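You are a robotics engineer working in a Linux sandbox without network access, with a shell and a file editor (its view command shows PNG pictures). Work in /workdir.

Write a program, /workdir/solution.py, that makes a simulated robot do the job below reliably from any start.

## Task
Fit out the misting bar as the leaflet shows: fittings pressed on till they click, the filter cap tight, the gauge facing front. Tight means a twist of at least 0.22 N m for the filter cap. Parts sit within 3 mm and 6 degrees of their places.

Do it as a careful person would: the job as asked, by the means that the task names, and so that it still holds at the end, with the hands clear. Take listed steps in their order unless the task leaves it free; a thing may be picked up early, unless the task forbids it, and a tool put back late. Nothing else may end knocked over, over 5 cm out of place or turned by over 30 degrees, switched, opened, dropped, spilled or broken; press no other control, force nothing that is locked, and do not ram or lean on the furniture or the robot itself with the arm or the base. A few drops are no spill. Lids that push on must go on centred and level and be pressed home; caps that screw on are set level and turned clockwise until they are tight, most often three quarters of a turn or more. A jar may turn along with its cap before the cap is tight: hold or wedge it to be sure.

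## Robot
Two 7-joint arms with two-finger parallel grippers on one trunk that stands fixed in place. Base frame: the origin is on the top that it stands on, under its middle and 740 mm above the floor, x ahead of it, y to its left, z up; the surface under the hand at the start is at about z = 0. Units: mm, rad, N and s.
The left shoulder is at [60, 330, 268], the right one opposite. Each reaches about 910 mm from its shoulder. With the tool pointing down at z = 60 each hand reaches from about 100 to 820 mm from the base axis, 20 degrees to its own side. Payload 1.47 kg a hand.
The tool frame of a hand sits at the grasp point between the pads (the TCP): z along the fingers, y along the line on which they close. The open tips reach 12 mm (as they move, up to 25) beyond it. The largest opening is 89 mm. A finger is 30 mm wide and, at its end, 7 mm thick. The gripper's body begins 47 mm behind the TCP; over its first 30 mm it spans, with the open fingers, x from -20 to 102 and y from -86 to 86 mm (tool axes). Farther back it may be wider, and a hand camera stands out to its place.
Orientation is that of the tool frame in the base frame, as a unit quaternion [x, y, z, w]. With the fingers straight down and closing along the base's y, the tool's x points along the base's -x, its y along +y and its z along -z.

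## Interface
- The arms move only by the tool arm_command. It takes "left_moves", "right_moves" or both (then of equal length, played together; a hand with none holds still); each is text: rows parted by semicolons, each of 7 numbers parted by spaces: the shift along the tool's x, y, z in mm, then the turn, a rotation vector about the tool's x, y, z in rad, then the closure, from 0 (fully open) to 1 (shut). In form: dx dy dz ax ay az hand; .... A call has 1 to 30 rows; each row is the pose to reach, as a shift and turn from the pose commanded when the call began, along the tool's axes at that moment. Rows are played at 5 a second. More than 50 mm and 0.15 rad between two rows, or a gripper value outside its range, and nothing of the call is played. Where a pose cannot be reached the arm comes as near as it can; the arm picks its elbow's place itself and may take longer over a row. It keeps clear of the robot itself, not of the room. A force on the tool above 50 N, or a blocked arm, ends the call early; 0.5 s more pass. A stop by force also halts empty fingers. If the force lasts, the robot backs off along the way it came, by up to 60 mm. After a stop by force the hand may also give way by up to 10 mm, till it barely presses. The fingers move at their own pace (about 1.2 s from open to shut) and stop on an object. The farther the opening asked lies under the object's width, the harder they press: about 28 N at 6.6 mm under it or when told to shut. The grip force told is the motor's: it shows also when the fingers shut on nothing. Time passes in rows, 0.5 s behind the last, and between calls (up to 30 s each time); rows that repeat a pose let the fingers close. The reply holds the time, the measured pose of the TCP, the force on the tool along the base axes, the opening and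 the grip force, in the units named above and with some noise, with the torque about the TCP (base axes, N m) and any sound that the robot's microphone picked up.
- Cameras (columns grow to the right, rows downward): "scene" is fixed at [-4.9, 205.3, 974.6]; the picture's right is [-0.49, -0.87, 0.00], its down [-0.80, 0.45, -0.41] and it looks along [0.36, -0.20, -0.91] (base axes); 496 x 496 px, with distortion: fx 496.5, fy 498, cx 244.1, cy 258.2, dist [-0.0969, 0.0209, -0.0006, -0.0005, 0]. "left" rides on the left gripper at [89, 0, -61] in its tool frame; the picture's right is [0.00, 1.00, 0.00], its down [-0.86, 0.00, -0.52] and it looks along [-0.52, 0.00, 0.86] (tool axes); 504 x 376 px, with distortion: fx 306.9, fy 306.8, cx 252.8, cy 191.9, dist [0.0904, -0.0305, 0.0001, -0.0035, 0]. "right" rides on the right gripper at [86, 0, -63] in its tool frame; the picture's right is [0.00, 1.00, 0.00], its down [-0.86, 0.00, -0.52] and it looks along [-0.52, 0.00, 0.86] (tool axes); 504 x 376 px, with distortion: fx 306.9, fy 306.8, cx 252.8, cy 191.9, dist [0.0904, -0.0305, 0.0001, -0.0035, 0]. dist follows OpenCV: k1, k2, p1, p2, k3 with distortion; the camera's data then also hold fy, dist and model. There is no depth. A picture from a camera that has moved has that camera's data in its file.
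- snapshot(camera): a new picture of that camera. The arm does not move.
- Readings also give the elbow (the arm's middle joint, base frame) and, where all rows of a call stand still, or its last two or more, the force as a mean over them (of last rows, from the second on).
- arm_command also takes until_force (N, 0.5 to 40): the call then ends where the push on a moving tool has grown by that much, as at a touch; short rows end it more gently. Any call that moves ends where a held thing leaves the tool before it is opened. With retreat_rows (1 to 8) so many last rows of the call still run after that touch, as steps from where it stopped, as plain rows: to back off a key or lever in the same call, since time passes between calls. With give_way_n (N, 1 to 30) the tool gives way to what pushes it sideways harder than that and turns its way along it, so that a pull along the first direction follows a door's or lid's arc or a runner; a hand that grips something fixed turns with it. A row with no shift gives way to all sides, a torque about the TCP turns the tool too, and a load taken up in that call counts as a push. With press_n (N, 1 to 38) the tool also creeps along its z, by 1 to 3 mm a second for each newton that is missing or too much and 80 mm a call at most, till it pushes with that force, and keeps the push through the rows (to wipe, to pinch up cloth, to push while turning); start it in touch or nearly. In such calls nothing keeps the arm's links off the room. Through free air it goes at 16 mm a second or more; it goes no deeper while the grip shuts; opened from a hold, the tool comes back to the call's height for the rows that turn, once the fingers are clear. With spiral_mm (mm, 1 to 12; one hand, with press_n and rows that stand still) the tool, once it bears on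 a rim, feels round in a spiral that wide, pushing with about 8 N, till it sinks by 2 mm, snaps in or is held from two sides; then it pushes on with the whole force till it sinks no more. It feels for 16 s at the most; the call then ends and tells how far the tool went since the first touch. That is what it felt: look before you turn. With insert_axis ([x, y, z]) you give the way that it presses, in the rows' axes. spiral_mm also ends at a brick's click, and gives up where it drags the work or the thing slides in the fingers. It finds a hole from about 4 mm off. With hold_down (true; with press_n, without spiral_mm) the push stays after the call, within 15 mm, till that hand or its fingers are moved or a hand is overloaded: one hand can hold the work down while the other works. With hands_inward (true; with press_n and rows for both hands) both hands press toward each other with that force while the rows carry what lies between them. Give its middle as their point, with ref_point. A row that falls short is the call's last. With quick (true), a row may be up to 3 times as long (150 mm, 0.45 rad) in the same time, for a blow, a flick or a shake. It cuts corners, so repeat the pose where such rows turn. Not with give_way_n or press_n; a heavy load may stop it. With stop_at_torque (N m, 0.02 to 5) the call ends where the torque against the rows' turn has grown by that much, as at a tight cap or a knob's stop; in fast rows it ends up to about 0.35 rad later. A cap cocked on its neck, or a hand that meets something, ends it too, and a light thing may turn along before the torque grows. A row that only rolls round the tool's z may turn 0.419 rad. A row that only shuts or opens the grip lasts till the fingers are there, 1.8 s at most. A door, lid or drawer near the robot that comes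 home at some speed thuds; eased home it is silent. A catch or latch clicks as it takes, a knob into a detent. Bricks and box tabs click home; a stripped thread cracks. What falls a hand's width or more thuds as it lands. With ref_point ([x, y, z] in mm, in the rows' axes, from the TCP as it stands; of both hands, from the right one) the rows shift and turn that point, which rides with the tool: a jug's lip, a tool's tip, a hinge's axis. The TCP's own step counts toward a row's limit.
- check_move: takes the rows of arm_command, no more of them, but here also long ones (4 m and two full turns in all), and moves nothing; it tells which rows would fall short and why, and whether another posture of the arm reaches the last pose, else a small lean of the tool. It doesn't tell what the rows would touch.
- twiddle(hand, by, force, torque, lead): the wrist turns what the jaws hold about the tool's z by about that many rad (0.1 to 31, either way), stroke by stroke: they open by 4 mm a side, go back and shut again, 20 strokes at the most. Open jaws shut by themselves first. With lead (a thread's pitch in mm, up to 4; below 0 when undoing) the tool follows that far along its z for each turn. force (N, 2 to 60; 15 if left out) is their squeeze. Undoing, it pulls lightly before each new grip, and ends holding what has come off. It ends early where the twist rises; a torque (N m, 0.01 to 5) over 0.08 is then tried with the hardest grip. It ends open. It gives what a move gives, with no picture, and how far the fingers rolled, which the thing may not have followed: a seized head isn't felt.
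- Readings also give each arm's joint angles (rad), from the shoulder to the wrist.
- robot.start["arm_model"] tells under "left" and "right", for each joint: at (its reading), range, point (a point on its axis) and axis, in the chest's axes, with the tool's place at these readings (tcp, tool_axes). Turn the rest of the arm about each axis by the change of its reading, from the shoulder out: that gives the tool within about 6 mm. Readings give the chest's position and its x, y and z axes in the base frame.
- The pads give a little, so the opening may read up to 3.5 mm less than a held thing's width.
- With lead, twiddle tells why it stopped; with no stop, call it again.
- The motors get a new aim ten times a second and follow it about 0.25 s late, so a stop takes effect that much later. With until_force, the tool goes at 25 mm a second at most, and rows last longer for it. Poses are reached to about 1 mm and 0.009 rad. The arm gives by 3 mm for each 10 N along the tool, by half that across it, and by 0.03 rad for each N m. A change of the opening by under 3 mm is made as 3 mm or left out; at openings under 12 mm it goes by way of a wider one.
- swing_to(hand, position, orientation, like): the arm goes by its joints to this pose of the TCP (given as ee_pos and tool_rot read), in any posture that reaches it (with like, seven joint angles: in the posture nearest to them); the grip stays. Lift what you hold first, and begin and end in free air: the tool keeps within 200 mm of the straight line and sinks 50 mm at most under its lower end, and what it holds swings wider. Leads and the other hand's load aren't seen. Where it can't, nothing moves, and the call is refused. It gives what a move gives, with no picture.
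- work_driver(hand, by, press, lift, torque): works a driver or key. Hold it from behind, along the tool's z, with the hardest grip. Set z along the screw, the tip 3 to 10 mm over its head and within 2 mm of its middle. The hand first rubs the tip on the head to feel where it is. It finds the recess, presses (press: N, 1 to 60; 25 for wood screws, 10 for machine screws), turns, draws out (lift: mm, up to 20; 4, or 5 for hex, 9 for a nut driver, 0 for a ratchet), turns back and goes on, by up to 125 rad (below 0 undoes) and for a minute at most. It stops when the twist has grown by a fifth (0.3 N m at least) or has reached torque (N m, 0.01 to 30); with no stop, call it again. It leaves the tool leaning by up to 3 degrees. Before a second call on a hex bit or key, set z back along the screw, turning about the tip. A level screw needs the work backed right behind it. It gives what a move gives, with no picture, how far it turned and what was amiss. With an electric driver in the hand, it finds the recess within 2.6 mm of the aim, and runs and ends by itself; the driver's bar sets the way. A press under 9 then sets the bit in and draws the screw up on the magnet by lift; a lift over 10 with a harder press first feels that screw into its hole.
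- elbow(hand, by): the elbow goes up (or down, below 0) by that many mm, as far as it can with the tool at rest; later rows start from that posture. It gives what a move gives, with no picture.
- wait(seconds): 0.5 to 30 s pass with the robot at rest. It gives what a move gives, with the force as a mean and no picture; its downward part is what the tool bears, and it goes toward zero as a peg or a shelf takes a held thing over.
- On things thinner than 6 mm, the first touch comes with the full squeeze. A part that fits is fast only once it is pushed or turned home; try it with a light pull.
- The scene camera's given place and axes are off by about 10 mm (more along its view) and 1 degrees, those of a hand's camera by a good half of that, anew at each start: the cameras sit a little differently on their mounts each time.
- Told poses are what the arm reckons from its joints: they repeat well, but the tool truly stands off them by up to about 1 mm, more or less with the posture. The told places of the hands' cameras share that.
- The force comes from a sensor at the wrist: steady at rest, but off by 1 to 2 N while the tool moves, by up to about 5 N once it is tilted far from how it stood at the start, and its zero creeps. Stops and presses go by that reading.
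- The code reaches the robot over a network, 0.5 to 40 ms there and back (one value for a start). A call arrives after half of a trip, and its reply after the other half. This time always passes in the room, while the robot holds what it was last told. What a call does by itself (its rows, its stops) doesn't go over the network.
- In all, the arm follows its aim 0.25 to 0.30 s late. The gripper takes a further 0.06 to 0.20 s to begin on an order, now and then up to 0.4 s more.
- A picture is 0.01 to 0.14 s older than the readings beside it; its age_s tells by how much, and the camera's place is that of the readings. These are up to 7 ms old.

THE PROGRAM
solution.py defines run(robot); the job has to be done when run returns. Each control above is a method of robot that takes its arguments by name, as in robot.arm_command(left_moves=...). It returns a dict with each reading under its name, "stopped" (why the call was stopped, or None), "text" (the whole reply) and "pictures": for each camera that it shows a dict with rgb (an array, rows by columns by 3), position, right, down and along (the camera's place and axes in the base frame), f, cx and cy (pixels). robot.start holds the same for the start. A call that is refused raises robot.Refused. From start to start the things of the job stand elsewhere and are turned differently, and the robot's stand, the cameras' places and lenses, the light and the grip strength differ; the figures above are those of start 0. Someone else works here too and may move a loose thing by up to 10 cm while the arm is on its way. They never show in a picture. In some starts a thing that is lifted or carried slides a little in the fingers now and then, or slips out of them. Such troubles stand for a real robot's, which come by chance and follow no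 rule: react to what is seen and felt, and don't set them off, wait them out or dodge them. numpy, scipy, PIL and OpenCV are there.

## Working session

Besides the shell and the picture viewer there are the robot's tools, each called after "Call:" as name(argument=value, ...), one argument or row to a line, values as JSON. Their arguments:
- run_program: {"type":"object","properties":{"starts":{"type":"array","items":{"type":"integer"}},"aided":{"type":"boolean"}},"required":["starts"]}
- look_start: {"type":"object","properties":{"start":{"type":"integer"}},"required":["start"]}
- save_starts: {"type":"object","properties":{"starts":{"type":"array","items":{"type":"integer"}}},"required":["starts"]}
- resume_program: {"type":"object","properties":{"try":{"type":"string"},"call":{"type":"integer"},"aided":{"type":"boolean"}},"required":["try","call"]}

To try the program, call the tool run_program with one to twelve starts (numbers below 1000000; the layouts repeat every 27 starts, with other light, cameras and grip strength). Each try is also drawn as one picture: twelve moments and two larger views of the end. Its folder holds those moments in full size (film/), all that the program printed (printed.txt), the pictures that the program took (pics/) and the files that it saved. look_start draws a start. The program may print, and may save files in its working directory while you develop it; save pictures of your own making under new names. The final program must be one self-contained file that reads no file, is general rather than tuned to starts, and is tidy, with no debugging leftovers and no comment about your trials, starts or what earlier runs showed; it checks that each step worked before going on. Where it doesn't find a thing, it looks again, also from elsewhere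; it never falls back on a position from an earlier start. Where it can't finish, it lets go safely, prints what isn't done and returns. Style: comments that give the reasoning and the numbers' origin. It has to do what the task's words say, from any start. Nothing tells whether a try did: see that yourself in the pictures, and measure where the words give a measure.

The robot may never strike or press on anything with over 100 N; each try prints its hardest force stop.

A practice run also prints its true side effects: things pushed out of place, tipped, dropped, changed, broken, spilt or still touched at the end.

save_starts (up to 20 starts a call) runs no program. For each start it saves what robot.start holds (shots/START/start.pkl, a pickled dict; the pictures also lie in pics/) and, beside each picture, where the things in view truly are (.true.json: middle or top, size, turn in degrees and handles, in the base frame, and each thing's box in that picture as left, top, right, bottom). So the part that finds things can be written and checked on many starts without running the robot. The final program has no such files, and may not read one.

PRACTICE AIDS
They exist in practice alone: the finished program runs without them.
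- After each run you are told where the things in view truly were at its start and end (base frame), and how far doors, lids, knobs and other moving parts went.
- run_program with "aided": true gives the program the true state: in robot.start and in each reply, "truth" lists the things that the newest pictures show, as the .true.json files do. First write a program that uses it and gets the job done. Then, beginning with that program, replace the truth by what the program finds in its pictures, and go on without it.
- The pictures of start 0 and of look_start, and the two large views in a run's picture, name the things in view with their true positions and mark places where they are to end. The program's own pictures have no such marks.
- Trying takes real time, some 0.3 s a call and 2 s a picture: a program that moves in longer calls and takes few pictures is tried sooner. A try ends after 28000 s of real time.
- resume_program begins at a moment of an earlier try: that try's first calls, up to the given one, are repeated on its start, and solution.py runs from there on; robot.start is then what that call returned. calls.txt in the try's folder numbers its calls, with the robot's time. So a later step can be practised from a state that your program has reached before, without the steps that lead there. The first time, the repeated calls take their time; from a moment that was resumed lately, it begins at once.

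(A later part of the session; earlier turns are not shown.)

```bash
cd /workdir && wc -l src/*.py
```

```text
   159 src/a_geometry.py
   260 src/b_kit.py
   497 src/c_vision.py
   267 src/d_space.py
   264 src/e_hand.py
   259 src/f_bench.py
   184 src/g_plan.py
   503 src/h_job.py
  2393 total
```

```bash
cd /workdir && cat src/a_geometry.py src/b_kit.py
```

```text
import copy
from collections import namedtuple

import cv2
import numpy as np
from scipy import ndimage
from scipy.optimize import least_squares
from scipy.spatial import ConvexHull
from scipy.spatial.transform import Rotation

# --------------------------------------------------------------------------------------
# Geometry. A pose is a 4 x 4 matrix; every helper also takes stacks of them.
# --------------------------------------------------------------------------------------

X, Y, UP = np.eye(3)
DEG = np.pi / 180


class Setback(Exception):
    """A step did not go as planned; the caller looks again and tries anew."""


class Lost(Setback):
    """A thing can't be found anywhere."""


class Slipped(Setback):
    """A part has left the fingers."""


class Moved(Setback):
    """Things are no longer where they were seen."""

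    def __init__(self, things):
        super().__init__("no longer in place: " + ", ".join(thing.name for thing in things))
        self.things = things


def length(v):
    return np.linalg.norm(v, axis=-1)


def unit(v):
    return np.asarray(v, float) / np.maximum(length(v), 1e-9)[..., None]


def dot(a, b):
    return (a * b).sum(-1)


def angle(a, b):
    return np.arccos(np.clip(dot(unit(a), unit(b)), -1, 1))


def swivel(a, b):
    """The rotation vector of the shortest turn from one direction to another."""
    return unit(np.cross(a, b)) * angle(a, b)[..., None]


def pose(place=(0, 0, 0), axes=np.eye(3)):
    place, axes = np.asarray(place, float), np.asarray(axes, float)
    result = np.zeros(np.broadcast_shapes(place.shape[:-1], axes.shape[:-2]) + (4, 4))
    result[..., :3, :3], result[..., :3, 3], result[..., 3, 3] = axes, place, 1
    return result


def turn(axis, by):
    """The pose that turns about a unit axis through the origin (Rodrigues' formula)."""
    cross = np.cross(np.eye(3), axis)
    by = np.asarray(by, float)[..., None, None]
    return pose(axes=np.eye(3) + np.sin(by) * cross + (1 - np.cos(by)) * cross @ cross)


def twist(step):
    """The pose of a shift (first three numbers) and a rotation vector (last three)."""
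    step = np.asarray(step, float)
    return pose(step[..., :3], Rotation.from_rotvec(step[..., 3:].reshape(-1, 3)).as_matrix().reshape(*step.shape[:-1], 3, 3))


def about(pivot, step):
    """The same with the turn about a pivot."""
    return pose(pivot) @ twist(step) @ pose(np.negative(pivot))


def step_of(frame):
    """The inverse of twist()."""
    return np.concatenate([frame[..., :3, 3], Rotation.from_matrix(frame[..., :3, :3]).as_rotvec()], -1)


def inverse(frame):
    axes = np.swapaxes(frame[..., :3, :3], -1, -2)
    return pose(-(axes @ frame[..., :3, 3:])[..., 0], axes)


def carry(frame, points):
    """Points given in a frame, as seen from outside it."""
    points = np.asarray(points, float)
    if points.ndim == 1:
        return frame[..., :3, :3] @ points + frame[..., :3, 3]
    return points @ np.swapaxes(frame[..., :3, :3], -1, -2) + frame[..., None, :3, 3]


def blend(frame, other, share):
    """The pose that share of the way from one to another."""
    return frame @ twist(share * step_of(inverse(frame) @ other))


def raised(frame, height):
    return pose(np.multiply.outer(height, UP)) @ frame


def heading(direction):
    return np.arctan2(direction[..., 1], direction[..., 0])


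def levelled(frame):
    """The nearest pose that stands flat on the table."""
    return pose(frame[:3, 3] * [1, 1, 0]) @ turn(UP, heading(frame[:3, 0]))


def grid(*ranges):
    """Every combination of the values, one column for each range."""
    return [g.ravel() for g in np.meshgrid(*[np.asarray(r) for r in ranges], indexing="ij")]


def circle(count):
    return np.arange(count) * 2 * np.pi / count


def box_distance(points, low, high):
    """Distance from points to a box along the axes; below zero inside it."""
    out = np.maximum(low - points, points - high)
    return length(np.maximum(out, 0)) + np.minimum(out.max(-1), 0)


def box_corners(low, high):
    return np.column_stack(grid(*zip(low, high))).astype(float)


def swollen(corners, by):
    """The corners of a convex solid, moved out from its middle."""
    return corners + 1.5 * by * unit(corners - corners.mean(0))


def moved_balls(frames, balls):
    """Balls (x, y, z, radius) given in a frame, as seen from outside it."""
    centres = carry(frames, balls[:, :3])
    return np.concatenate([centres, np.broadcast_to(balls[:, 3:], centres.shape[:-1] + (1,))], -1)


FINGERS_DOWN = pose(axes=np.diag([-1, 1, -1]))


def leaning_tools(yaws, leans, toward):
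    """Tool orientations: fingers down, turned by a yaw, then leant toward a heading."""
    yaw, lean, way = grid(yaws, leans, toward)
    keep = (lean > 0) | (way == way[0])
    yaw, lean, way = yaw[keep], lean[keep], way[keep]
    return turn(UP, way) @ turn(Y, lean) @ turn(UP, yaw - way) @ FINGERS_DOWN


# --------------------------------------------------------------------------------------
# The things of the job, built from convex pieces. Sizes are the kit's, in mm, measured in
# calibrated pictures. A part's z runs from its foot (the end that goes on) to its top.
# --------------------------------------------------------------------------------------

COLOURS = ["red", "yellow", "green", "blue", "white", "brass", "metal", "steel", "black", "wood", "rack", "table", "none"]
RANDOM = np.random.default_rng(0)
SIDES = 24  # a round piece's facets: they stray from the circle by under 1 % of its radius


class Piece:
    """A convex solid between two polygons, with points along its edges."""

    def __init__(self, colour, lower, upper, spacing):
        self.colour, self.spacing, count = colour, spacing, len(lower)
        self.corners = np.vstack([lower, upper])
        self.middle = self.corners.mean(0)
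        after = np.roll(np.arange(count), -1)
        end = np.cross(lower[1] - lower[0], lower[2] - lower[1])
        normals = unit(np.vstack([np.cross(lower[after] - lower, upper - lower), end, end]))
        anchors = np.vstack([lower, lower[0], upper[0]])
        normals *= np.sign(dot(normals, anchors - self.middle))[:, None]
        self.planes = np.column_stack([normals, -dot(normals, anchors)])
        self.volume = cv2.contourArea(np.float32((lower - lower[0]) @ np.linalg.svd(end[None])[2][1:].T)) * length(upper.mean(0) - lower.mean(0))
        side = np.arange(count)
        start, stop = np.vstack([lower, upper, lower]), np.vstack([lower[after], upper[after], upper])
        faces = np.column_stack([np.tile(side, 3), np.r_[[count] * count, [count + 1] * count, (side - 1) % count]])
        shares = np.maximum(1, np.round(length(stop - start) / spacing)).astype(int)
        edge = np.repeat(np.arange(len(shares)), shares)
        along = np.concatenate([(np.arange(n) + 0.5) / n for n in shares])
        self.points = start[edge] + (stop - start)[edge] * along[:, None]
        self.tangents, self.normals = unit(stop - start)[edge], normals[faces[edge]]

    def moved(self, frame):
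        return Piece(self.colour, *np.split(carry(frame, self.corners), 2), self.spacing)


def drum(colour, z0, z1, r0, r1=None, frame=pose(), sides=SIDES):
    ring = np.column_stack([np.sin(circle(sides)), np.cos(circle(sides)), np.zeros(sides)])
    ends = [carry(frame, ring * r + UP * z) for z, r in ((z0, r0), (z1, r1 or r0))]
    return Piece(colour, *ends, spacing=2.0)


def block(colour, low, high, frame=pose()):
    corners = carry(frame, box_corners(low, high))
    return Piece(colour, corners[[0, 4, 6, 2]], corners[[1, 5, 7, 3]], spacing=8.0)


class Shape:
    """Pieces for the cameras; balls (x, y, z, radius) and slabs for keeping clear."""

    def __init__(self, pieces, balls=(), slabs=()):
        self.pieces, self.slabs = list(pieces), list(slabs)
        self.balls = np.reshape(balls, (-1, 4))
        self.colours = np.array([p.colour for p in pieces])
        self.owner = np.concatenate([[k] * len(p.points) for k, p in enumerate(pieces)])
        self.points, self.tangents, self.normals = (
            np.concatenate([getattr(p, name) for p in pieces]) for name in ("points", "tangents", "normals"))
        self.planes = np.array([np.resize(p.planes, (SIDES + 2, 4)) for p in pieces])
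        self.middles = np.array([p.middle for p in pieces])
        self.radii = np.array([length(p.corners - p.middle).max() for p in pieces])
        self.corners = np.vstack([p.corners for p in pieces])
        self.middle = (self.corners.min(0) + self.corners.max(0)) / 2

    def joined(self, other, frame):
        """This shape with another one fixed to it in a pose."""
        return Shape(self.pieces + [p.moved(frame) for p in other.pieces], [*self.balls, *moved_balls(frame, other.balls)], self.slabs)

    def rests(self):
        """The directions that point down when the shape rests on a level surface: those in
        which its centre of mass lies over a face of its hull. Spigots are thin-walled."""
        masses = [p.volume * (0.5 if np.isclose(p.corners[:, 0].max(), SPIGOT_RADIUS) else 1) for p in self.pieces]
        centre, planes = np.average(self.middles, 0, masses), ConvexHull(self.corners).equations
        feet = centre - planes[:, :3] * (planes @ np.r_[centre, 1])[:, None]
        return planes[(feet @ planes[:, :3].T + planes[:, 3]).max(1) < 1e-3, :3]

    def depth(self, points):
        """For each point and piece, how far inside the piece it lies (below zero: outside)."""
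        return -(self.planes[..., :3] @ points.T + self.planes[..., 3:]).max(1).T

    def spots(self, count):
        """Random points inside the coloured pieces, and as many in a shell round them."""
        coloured = [p for p in self.pieces if p.colour not in ("none", "steel") and p.volume > 30]
        shares = np.sqrt([p.volume for p in coloured])
        inside, shell = [], []
        for piece, share in zip(coloured, np.ceil(count * shares / shares.sum()).astype(int)):
            ends = RANDOM.choice(piece.points, (2, 8 * share))
            points = ends[0] + (ends[1] - ends[0]) * RANDOM.uniform(0.1, 0.3, (8 * share, 1))
            inside += [(*p, COLOURS.index(piece.colour)) for p in points[(self.depth(points) > 0.1).sum(1) < 2][:share]]
            out = unit(ends[0] - piece.middle)
            points = ends[0] + out * max(6, 0.1 * length(piece.corners - piece.middle).max())
            shell += [(*p, COLOURS.index(piece.colour)) for p in points[self.depth(points).max(1) < -3][:share]]
        return np.array(inside), np.array(shell)


def rod(start, stop, radius):
    """Balls in a row, close enough to stand for a rod."""
    count = 2 + int(length(np.subtract(stop, start)) / max(0.8 * radius, 4))
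    return [(*p, radius) for p in np.linspace(start, stop, count)]


def hoop(frame, radius, thickness):
    """Balls round the rim of a disc and one in its middle."""
    ring = np.column_stack([np.sin(circle(12)), np.cos(circle(12)), np.zeros(12)]) * (radius - thickness)
    return [(*p, thickness) for p in carry(frame, np.vstack([ring, [0, 0, 0]]))]


def slab(colour, low, high, frame=pose()):
    """A block that is kept clear of as a whole and, with balls of no size, by its edges."""
    piece = block(colour, low, high, frame)
    upper = piece.points[carry(inverse(frame), piece.points)[:, 2] > high[2] - 0.01]
    return piece, [(*p, 0) for p in upper], (frame, np.array(low, float), np.array(high, float))


def turned(profile):
    """A lathe-turned part from its sections (colour, from z, to z, radius[, upper radius])."""
    balls = []
    for _, z0, z1, *radii in profile:
        r = max(radii)
        if z1 - z0 < 1:
            continue
        if r > 11:
            balls += [b for z in np.linspace(min(z0 + 4, z1 - 4), z1 - 4, 1 + int((z1 - z0) / 10)) for b in hoop(pose(UP * z), r + 0.5, 5)]
        else:
            inset = min(0.5 * r, (z1 - z0) / 2)
            balls += rod(UP * (z0 + inset), UP * (z1 - inset), r + 0.3)
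    return Shape([drum(*section) for section in profile], balls)


RISERS = {"green": 126, "yellow": 101, "red": 76}
SPIGOT_RADIUS = 5.7


def riser_profile(colour, tall):
    return [(colour, 0, 16, SPIGOT_RADIUS), (colour, 16, 20, 10.3), (colour, 20, tall - 24, 6.4),
            ("black", tall - 24, tall - 11, 8.3), ("black", tall - 11, tall, 4.3)]


def nozzle_profile(colour):
    # The hexagon at the foot counts as round, midway between its flats and its corners.
    return [(colour, 0, 11.5, 8.9), (colour, 11.5, 17, 8.5), (colour, 17, 20.5, 8.5, 3), ("none", 20.5, 26, 1.3),
            (colour, 26, 30, 2, 8.5), (colour, 30, 32, 8.5)]


STOPPER = [("white", 0, 16, SPIGOT_RADIUS), ("white", 16, 21, 10.3), ("white", 21, 37, 7.5)]
SCREEN = [("black", -0.05, 0.5, 8), ("blue", 0, 6, 12), ("steel", 6, 44, 11.5), ("blue", 44, 50, 12), ("black", 49.5, 50.05, 8)]
CAP = [("blue", 0, 23.5, 24.2), ("blue", 23.5, 26, 24.2, 22)]
COUPLING = [("brass", 0, 22, 13.2), ("brass", 22, 34, 9.9), ("brass", 34, 54, 6.5, 5.5)]
GAUGE_STEM = [("brass", 0, 16, SPIGOT_RADIUS), ("brass", 16, 20, 8.5), ("brass", 20, 30, 6)]
DIAL = pose(UP * 51) @ turn(X, 90 * DEG)  # its z looks out of the face, along the gauge's -y


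def gauge_shape():
    stem = turned(GAUGE_STEM)
    dial = [drum(*section, 21, frame=DIAL) for section in (("metal", -10, -9), ("steel", -9, 9), ("metal", 9, 10))]
    balls = [b for z in (-5.5, 5.5) for b in hoop(DIAL @ pose(UP * z), 21.5, 5.5)]
    return Shape(stem.pieces + dial, [*stem.balls, *balls])


def tap_shape():
    # Six lobes, two of them along y, as in the leaflet's view from above.
    return Shape([drum("red", 0, 13, 17, sides=6), drum("red", 13, 16, 17, 14.5, sides=6)], hoop(pose(UP * 8), 17.5, 8.5))


# The stand's frame: the middle of its plate, x toward the bend, the front toward -y.
ROW = 36.0
RING_TOP = 52.3
RINGS = {"white": -120.0, "green": -50.0, "yellow": 20.0, "red": 90.0}
INLET, TAP_STEM, HOUSING, GAUGE_SOCKET = -120.0, -55.0, 25.0, 100.0


def stand_shape():
    plate, balls, plate_slab = slab("none", (-150, -65, 0), (150, 65, 4))
    posts = [(x, ROW, section) for colour, x in RINGS.items() for section in (
        ("none", 12, 44, 12), (colour, 44, RING_TOP, 12.85), ("black", RING_TOP - 0.3, RING_TOP + 0.02, 7.6))]
    posts += [(INLET, -ROW, ("none", 12, 44, 12)), (INLET, -ROW, ("brass", 44, 62, 6.9)),
              (TAP_STEM, -ROW, ("none", 12, 46, 14)), (TAP_STEM, -ROW, ("brass", 46, 57.5, 3.6)),
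              (HOUSING, -ROW, ("none", 12, 74, 18.5)), (GAUGE_SOCKET, -ROW, ("none", 12, RING_TOP, 13))]
    pieces = [plate]
    for x, y, section in posts:
        pieces.append(drum(*section, frame=pose((x, y, 0))))
        balls += [(x + u, y + v, z, r) for u, v, z, r in turned([section]).balls]
    for start, stop in (((-120, ROW), (135, ROW)), ((-120, -ROW), (135, -ROW)), ((135, -ROW), (135, ROW))):
        run = np.subtract(stop, start)
        pieces.append(drum("none", 0, length(run), 10, frame=pose((*start, 22)) @ turn(UP, heading(run)) @ turn(Y, 90 * DEG)))
        balls += rod((*start, 22), (*stop, 22), 14)  # the pipe with its clips
    return Shape(pieces, balls, [plate_slab])


BOARD_TOP, RACK_TOP, RACK_LENGTHS = 8.5, 26.3, (160, 130)


def board_shape(rack_length):
    """A board with the rack along its +x side."""
    parts = [slab("wood", (-120, -100, 0), (120, 100, BOARD_TOP)), slab("rack", (66, -rack_length / 2, BOARD_TOP), (94, rack_length / 2, RACK_TOP))]
    return Shape([p[0] for p in parts], parts[0][1] + parts[1][1], [p[2] for p in parts])


def leaflet_shape():
    """A tent of card: the origin in the middle of its front edge, leaning back toward +x."""
    gable = np.array([(0., 0, 0), (193, 0, 0), (172, 0, 265)])
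    _, balls, behind_sheet = slab("none", (0, -210, -170), (316, 210, 0), turn(Y, -57 * DEG))
    return Shape([Piece("metal", gable - 210 * Y, gable + 210 * Y, spacing=8.0)], balls, [behind_sheet])


class Thing:
    """A shape and where it stands, once that is known. A search for it starts from its
    `marks`: patches of some colour and width at some height over the table."""

    flat, squat, spigot = True, False, 0.0

    def __init__(self, name, shape, marks, yaws=circle(12)):
        self.name, self.marks, self.yaws, self.pose = name, marks, yaws, None
        self.whereabouts = None  # where to look first when its pose is unknown
        self.reshape(shape)

    def reshape(self, shape):
        self.shape = shape
        self.inside, self.shell = shape.spots(60) if self.marks else (None, None)

    @property
    def middle(self):
        return carry(self.pose, self.shape.middle)


class Part(Thing):
    """A loose part. It may lie, lean or stand, on the table, on a board or in a rack."""

    flat = False

    def __init__(self, name, shape, colour, width, heights=(13, 30), more=()):
        super().__init__(name, shape, [(colour, width, height) for height in heights] + list(more))
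        self.spigot = 16.0 if name in ("gauge", "stopper") or "riser" in name else 0.0
        # The turns about its axis that leave it looking the same, and those at which the pads
        # may close on it: the gauge has its faces and its rim.
        turns = {"gauge": circle(2), "tap": circle(6)}.get(name, circle(24))
        self.rolls = [0, np.pi / 2] if name == "gauge" else [0]
        self.twins = turn(UP, turns)
        if name == "screen":  # its two ends are alike
            self.twins = np.concatenate([self.twins, about(shape.middle, np.r_[0, 0, 0, np.pi * X]) @ self.twins])
        self.squat = name in ("cap", "tap")  # these lie on their foot
        self.rests = shape.rests()
        self.mounted = None  # its pose on the stand, while it is there but not yet fast
        self.holds = []


def make_things():
    stand = Thing("stand", stand_shape(), [("green", 22, 50)])
    boards = [Thing("board", board_shape(rack_length), [("wood", 150, 5)]) for rack_length in RACK_LENGTHS]
    leaflet = Thing("leaflet", leaflet_shape(), [("metal", 200, 60)], np.linspace(-0.5, 0.5, 7))  # it faces its reader
    parts = [Part(f"{c} riser", turned(riser_profile(c, tall)), c, 16, (15, 50)) for c, tall in RISERS.items()]
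    parts += [Part("cap", turned(CAP), "blue", 45, (30,)), Part("tap", tap_shape(), "red", 30, (15,)),
              Part("coupling", turned(COUPLING), "brass", 24, (17,)),
              Part("gauge", gauge_shape(), "brass", 14, (15, 33), [("metal", 30, 62)]),
              Part("screen", turned(SCREEN), "blue", 16, (16, 50, 58))]
    parts += [Part(f"{c} nozzle", turned(nozzle_profile(c)), c, 18, (14,)) for c in RISERS]
    parts += [Part("stopper", turned(STOPPER), "white", 18, (15,))]
    return stand, boards, leaflet, parts
```

```bash
cd /workdir && cat src/d_space.py
```

```text
# --------------------------------------------------------------------------------------
# Keeping clear. A light thing is pushed away without any force stop, so every pose and
# path is checked against a model of the hand and of everything that was seen.
# --------------------------------------------------------------------------------------

WIDEST = 88.8
PAD_HALF, PAD_LENGTH = 15.0, 37.0


def tip_reach(gap):
    """How far the fingertips stand beyond the TCP: they swing on an arc (found by touch)."""
    return np.interp(gap, [0, 20, 40, 60, WIDEST], [25.2, 26.1, 25.2, 22.1, 13.1])


def fingertip(gap):
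    """The middle of the inner edge of the fingertip on the tool's +y side."""
    gap = np.asarray(gap, float)
    return np.stack([0 * gap, gap / 2, tip_reach(gap)], -1)


# A finger's pad, its backing, its link and its knuckle, as (low, high) from that edge.
FINGER_BOXES = np.array([((-15.5, 0, -PAD_LENGTH), (15.5, 6.5, 0)), ((-8.5, 0, -41), (8.5, 13, -7)),
                         ((-15, 1, -53), (15, 32, -39)), ((-16, 1, -92), (16, 51, -51))])


def finger_corners(gap):
    """The corners of both fingers' boxes in the tool frame: (..., box, corner, 3)."""
    one = np.array([box_corners(*box) for box in FINGER_BOXES]) + fingertip(gap)[..., None, None, :]
    return np.concatenate([one, one * [1, -1, 1]], -3)


# Palm, body, the block at its back, camera, camera stalk and wrist, each 3 mm over size.
BODY_BOXES = np.array([((-25, -55, -78), (34, 55, -42)), ((-40, -55, -153), (40, 55, -72)),
                       ((-61, -18, -121), (-30, 18, -75)), ((69, -16, -100), (113, 16, -59)),
                       ((33, -16, -128), (92, 16, -88)), ((-42, -53, -200), (42, 53, -150))], float)
BODY_CORNERS = np.vstack([box_corners(*box) for box in BODY_BOXES])
HAND_BALLS = np.array(rod((0, 0, -150), (0, 0, -90), 64) + rod((0, -62, -45), (0, 62, -45), 36) + rod((0, -35, 0), (0, 35, 0), 28)
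                      + rod((50, 0, -105), (92, 0, -80), 30))  # the same more roughly, for the other arm
HAND_BOX = np.array([(-61, -96, -200), (113, 96, 27)], float)


def hand_corners(gap):
    return np.concatenate([finger_corners(gap), BODY_CORNERS.reshape(-1, 8, 3)])


WRIST = (0, 0, -247)  # where the last two joints' axes pass each other, in the tool frame

# The arms' own columns with the berth that the robot keeps round them (probed with check_move:
# it bulges above the foot), and the mast between them: its foot, the plate on that, and its rod.
COLUMNS = np.array([(60., 330, 0), (60, -330, 0)])
COLUMN_BALLS = np.array([(0, 0, 0, 65), (0, 0, 62, 86), *rod(125 * UP, 290 * UP, 73)])
ROBOT_BALLS = np.vstack([*moved_balls(pose(COLUMNS), COLUMN_BALLS), rod((0, 0, 0), (0, 0, 45), 50), rod((0, 13, 95), (63, 13, 95), 15),
                         rod((0, -13, 95), (63, -13, 95), 15), rod((0, 0, 100), (-150, 0, 700), 30)])
HOVER = 70.0  # the way down to a thing that is planned for


def backed(tools, height):
    """The tool's pose that far up on its way to or from a thing. The way is straight up, but
    beside a column's foot it first slants outward, along the pads, to get round the bulge."""
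    away = (tools[..., :3, 3] - COLUMNS[(tools[..., 1, 3] < 0).astype(int)]) * [1, 1, 0]
    slant = 0.45 * min(height, 30) * ((length(away) < 140) & (tools[..., 2, 3] < 45))
    across = tools[..., :3, 1]
    away = unit(away) - across * dot(unit(away), across)[..., None]
    return pose(away * slant[..., None]) @ raised(tools, height)


def room_between(sets, others):
    """The room between each set of balls (sets, balls, 4) and some other balls."""
    room = np.full(len(sets), np.inf)
    for k in range(sets.shape[1] if len(others) else 0):
        centres = sets[:, k, :3]
        square = dot(centres, centres)[:, None] - 2 * centres @ others[:, :3].T + dot(others[:, :3], others[:, :3])
        room = np.minimum(room, (np.sqrt(np.abs(square)) - others[:, 3]).min(-1) - sets[:, k, 3])
    return room


class Space:
    """The obstacles of the moment, in the base frame. The other arm gets 20 mm of padding,
    without which the robot refuses to pass it."""

    def __init__(self, things, balls=ROBOT_BALLS, floor=0.0, arm=np.zeros((0, 4))):
        things = [t for t in things if t.pose is not None]
        self.floor, self.arm = floor, arm
        self.balls = np.vstack([balls, arm + [0, 0, 0, 20]] + [moved_balls(t.pose, t.shape.balls) for t in things])
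        self.slabs = [(inverse(t.pose @ frame), low, high) for t in things for frame, low, high in t.shape.slabs]

    def from_flats(self, points):
        """Distance from points to the table and the slabs."""
        room = points[..., 2] - self.floor
        for into, low, high in self.slabs:
            room = np.minimum(room, box_distance(carry(into, points), low, high))
        return room

    def ground(self, points):
        """The height of the table, board, rack or plate under each point. Their outermost
        3 mm don't count, or a part that lies against one would seem to lie on it."""
        height = np.zeros(points.shape[:-1])
        for into, low, high in self.slabs:
            if into[2, 2] > 0.99 and high[2] <= RACK_TOP:
                flat = carry(into, points)[..., :2]
                height = np.maximum(height, high[2] * ((flat > low[:2] + 3) & (flat < high[:2] - 3)).all(-1))
        return height

    def from_balls(self, balls):
        return room_between(balls, self.balls)

    def round_balls(self, balls):
        """The room left round each set of balls."""
        return np.minimum((self.from_flats(balls[..., :3]) - balls[..., 3]).min(-1), self.from_balls(balls))

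    def round_points(self, points):
        return self.round_balls(np.insert(points, 3, 0, axis=1)[:, None])

    def covered(self, points):
        """Whether some obstacle stands on the table right under each point."""
        return self.from_balls(np.insert(points * [1, 1, 0] + 8 * UP, 3, 0, axis=1)[:, None]) < -1

    def under_hand(self, tools, gap):
        """The room between the hand, at each tool pose, and the table and the slabs."""
        fingers = finger_corners(np.broadcast_to(gap, len(tools))).reshape(len(tools), 64, 3)
        return np.minimum(*(self.from_flats(carry(tools, corners)).min(-1) for corners in (fingers, BODY_CORNERS)))

    def beside_hand(self, tools, gap, enough=30.0):
        """The room between the hand and the obstacles' balls, counted up to `enough`."""
        room, places = np.full(len(tools), float(enough)), tools[:, :3, 3]
        extent = places.min(0, initial=np.inf), places.max(0, initial=-np.inf)
        balls = self.balls[box_distance(self.balls[:, :3], *extent) - self.balls[:, 3] < 215 + enough]  # the hand's length
        points = carry(inverse(tools), balls[:, :3])
        tool, ball = np.nonzero(box_distance(points, *HAND_BOX) - balls[:, 3] < enough)
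        points = points[tool, ball]
        points[:, 1] = np.abs(points[:, 1])
        from_tip = points - fingertip(np.broadcast_to(gap, len(tools))[tool])
        gaps = [box_distance(points, *box) for box in BODY_BOXES] + [box_distance(from_tip, *box) for box in FINGER_BOXES]
        np.minimum.at(room, tool, np.min(gaps, 0) - balls[ball, 3])
        return room

    def round_hand(self, tools, gap):
        return np.minimum(self.under_hand(tools, gap), self.beside_hand(tools, gap))


class Chain:
    """An arm's kinematics, from the joint axes that the robot tells at the start."""

    def __init__(self, model, chest):
        self.at = np.array(model["at"])
        self.low, self.high = np.array(model["range"]).T
        self.points = carry(chest, model["point"] + [model["tcp"]])
        self.axes = unit(np.array(model["axis"]) @ chest[:3, :3].T)
        self.tool = chest[:3, :3] @ Rotation.from_matrix(np.transpose(model["tool_axes"])).as_matrix()
        self.shoulder = self.points[0]
        self.crosses = np.array([np.cross(np.eye(3), axis) for axis in self.axes])

    def forward(self, joints):
        """Tool poses, and the points and axes of the joints, for a stack of postures."""
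        change = (joints - self.at)[..., None, None]
        turns = np.eye(3) + np.sin(change) * self.crosses + (1 - np.cos(change)) * (self.crosses @ self.crosses)
        axes, place = np.eye(3), np.tile(self.shoulder, (len(joints), 1))
        places, lines = [], []
        for j in range(7):
            axes = axes @ turns[:, j]
            places.append(place)
            lines.append(axes @ self.axes[j])
            place = place + axes @ (self.points[j + 1] - self.points[j])
        return pose(place, axes @ self.tool), np.stack(places, 1), np.stack(lines, 1)

    def solve(self, tools, joints):
        """Damped Newton steps to the tool poses. The third joint keeps the elbow's swivel."""
        joints, error = joints.copy(), np.ones(len(joints))
        live = np.arange(len(joints))
        for _ in range(30):
            reached, places, lines = self.forward(joints[live])
            swing = Rotation.from_matrix(tools[live, :3, :3] @ np.swapaxes(reached[:, :3, :3], 1, 2)).as_rotvec()
            miss = np.hstack([(tools[live, :3, 3] - reached[:, :3, 3]) / 300, swing])  # 300 mm count as 1 rad
            error[live] = np.abs(miss).max(1)
            rates = np.concatenate([np.cross(lines, reached[:, None, :3, 3] - places) / 300, lines], 2)
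            rates[:, 2] = 0
            step = (rates @ np.linalg.solve(np.swapaxes(rates, 1, 2) @ rates + 1e-3 * np.eye(6), miss[..., None]))[..., 0]
            joints[live] += step / np.maximum(1, 2 * np.abs(step).max(1, keepdims=True))
            live = live[error[live] > 3e-4]
            if not len(live):
                break
        joints[:, ::2] = (joints[:, ::2] + np.pi) % (2 * np.pi) - np.pi
        return joints, error < 2e-3

    def strain(self, joints):
        """How awkward postures are: near a limit, folded, stretched or with a straight wrist."""
        spare, wrist = np.minimum(joints - self.low, self.high - joints), np.abs(joints[:, 5])
        cost = (0.6 * np.abs(joints[:, 2]) + 5 * np.maximum(0.45 - spare, 0).sum(1) + 1.0 * (joints[:, 5] < 0)
                + 5 * np.maximum(0.6 - wrist, 0) + 3 * np.maximum(np.abs(joints[:, 3] - 1.85) - 0.85, 0))
        return np.where((spare.min(1) < 0.08) | (wrist < 0.3) | (joints[:, 3] < 0.65), np.inf, cost)

    def link_balls(self, joints):
        """Balls round the elbow, the forearm and the wrist."""
        tools, places, _ = self.forward(joints)
        elbow, wrist, flange = places[:, 3], places[:, 5], places[:, 6]
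        centres = [elbow + (wrist - elbow) * share for share in np.linspace(0, 1, 6)]
        centres += [flange, carry(tools, (0, 0, -200)), carry(tools, (0, 0, -250))]
        radii = np.broadcast_to([[75.], [70], [65], [65], [65], [65], [48], [48], [58]], (len(joints), 9, 1))
        return np.concatenate([np.stack(centres, 1), radii], 2)

    def upper_balls(self, joints):
        """Balls round the shoulder's housing, which stands out to the inner side, and round the
        upper arm, which rises from there."""
        _, places, lines = self.forward(joints)
        housing = self.shoulder + 78 * lines[:, 1] * self.axes[0, 2]
        knee = housing + 0.3 * (places[:, 2] - self.shoulder)
        centres = np.concatenate([np.linspace(housing, knee, 3, endpoint=False), np.linspace(knee, places[:, 2], 6)])
        return np.insert(np.swapaxes(centres, 0, 1), 3, 58, axis=2)

    def room(self, joints, space):
        """The room round the links. The upper arm has only the other arm to fear."""
        upper = room_between(self.upper_balls(joints), space.arm)
        return np.where(upper < 0, upper, space.round_balls(self.link_balls(joints)))

    def arm_balls(self, joints):
        """The whole arm as the other one has to avoid it."""
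        return np.vstack([self.upper_balls(joints[None])[0], self.link_balls(joints[None])[0], moved_balls(self.tool_at(joints), HAND_BALLS)])

    def postures(self, tools, space, rise=0.0):
        """For each tool pose the easiest posture, at the top of a rise from it, and its strain.
        Close to the shoulder the wrist may have to bend backward or be turned over."""
        joints, cost = self.postures_like(tools, space, rise, grid([0, -0.5, 0.5, -1, 1], [0], [1.3]))
        cramped = np.flatnonzero(np.isinf(cost) & (length((carry(tools, WRIST) - self.shoulder)[:, :2]) < 380))
        if len(cramped):
            joints[cramped], cost[cramped] = self.postures_like(tools[cramped], space, rise, grid([0, -0.7, 0.7, -1.5, 1.5], [0, -2, 2], [-0.8]))
        return joints, cost

    def postures_like(self, tools, space, rise, seeds):
        """The same, starting from these swivels of the elbow and turns and bends of the wrist."""
        count = len(seeds[0])
        index, seed = grid(np.arange(len(tools)), np.arange(count))
        joints = np.zeros((len(index), 7))
        joints[:, [2, 4, 5]], joints[:, 3] = np.transpose(seeds)[seed], 1.9
        joints[:, 0] = self.axes[0, 2] * heading(carry(tools, WRIST)[index] - self.shoulder) - 0.6 * joints[:, 2]
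        joints[:, 6] = step_of(inverse(self.forward(joints)[0]) @ tools[index])[:, 5] * self.roll_sense()
        cost = np.zeros(len(index))
        for height in sorted({0.0, rise}):
            live = np.flatnonzero(np.isfinite(cost))
            if not len(live):
                break
            solved, reached = self.solve(backed(tools[index[live]], height), joints[live])
            jumped = (np.abs(solved - joints[live]).max(1) > 1.2) | (solved[:, 5] * joints[live, 5] < 0)
            joints[live] = solved
            cost[live] = np.where(reached & ~(jumped & (height > 0)), np.maximum(cost[live], self.strain(solved)), np.inf)
            live = np.flatnonzero(np.isfinite(cost))
            room = self.room(joints[live], space)
            cost[live] += np.where(room > 3, np.maximum(25 - room, 0) / 30, np.inf)
        best = cost.reshape(-1, count).argmin(1) + np.arange(len(tools)) * count
        return joints[best], cost[best]

    def perch(self, joints, height):
        """The posture that a straight rise from the one given leads to, as far as it is easy."""
        tool = self.forward(joints[None])[0]
        for rise in np.linspace(0, height, 2 + int(max(height, 0) / 30))[1:] if height > 0 else ():
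            solved, reached = self.solve(raised(tool, rise), joints[None])
            if not reached[0] or self.strain(solved)[0] > self.strain(joints[None])[0] + 1:
                break
            joints = solved[0]
        return joints

    def tool_at(self, joints):
        return self.forward(joints[None])[0][0]

    def roll_sense(self):
        return np.sign(self.axes[6] @ self.tool[:, 2])
```

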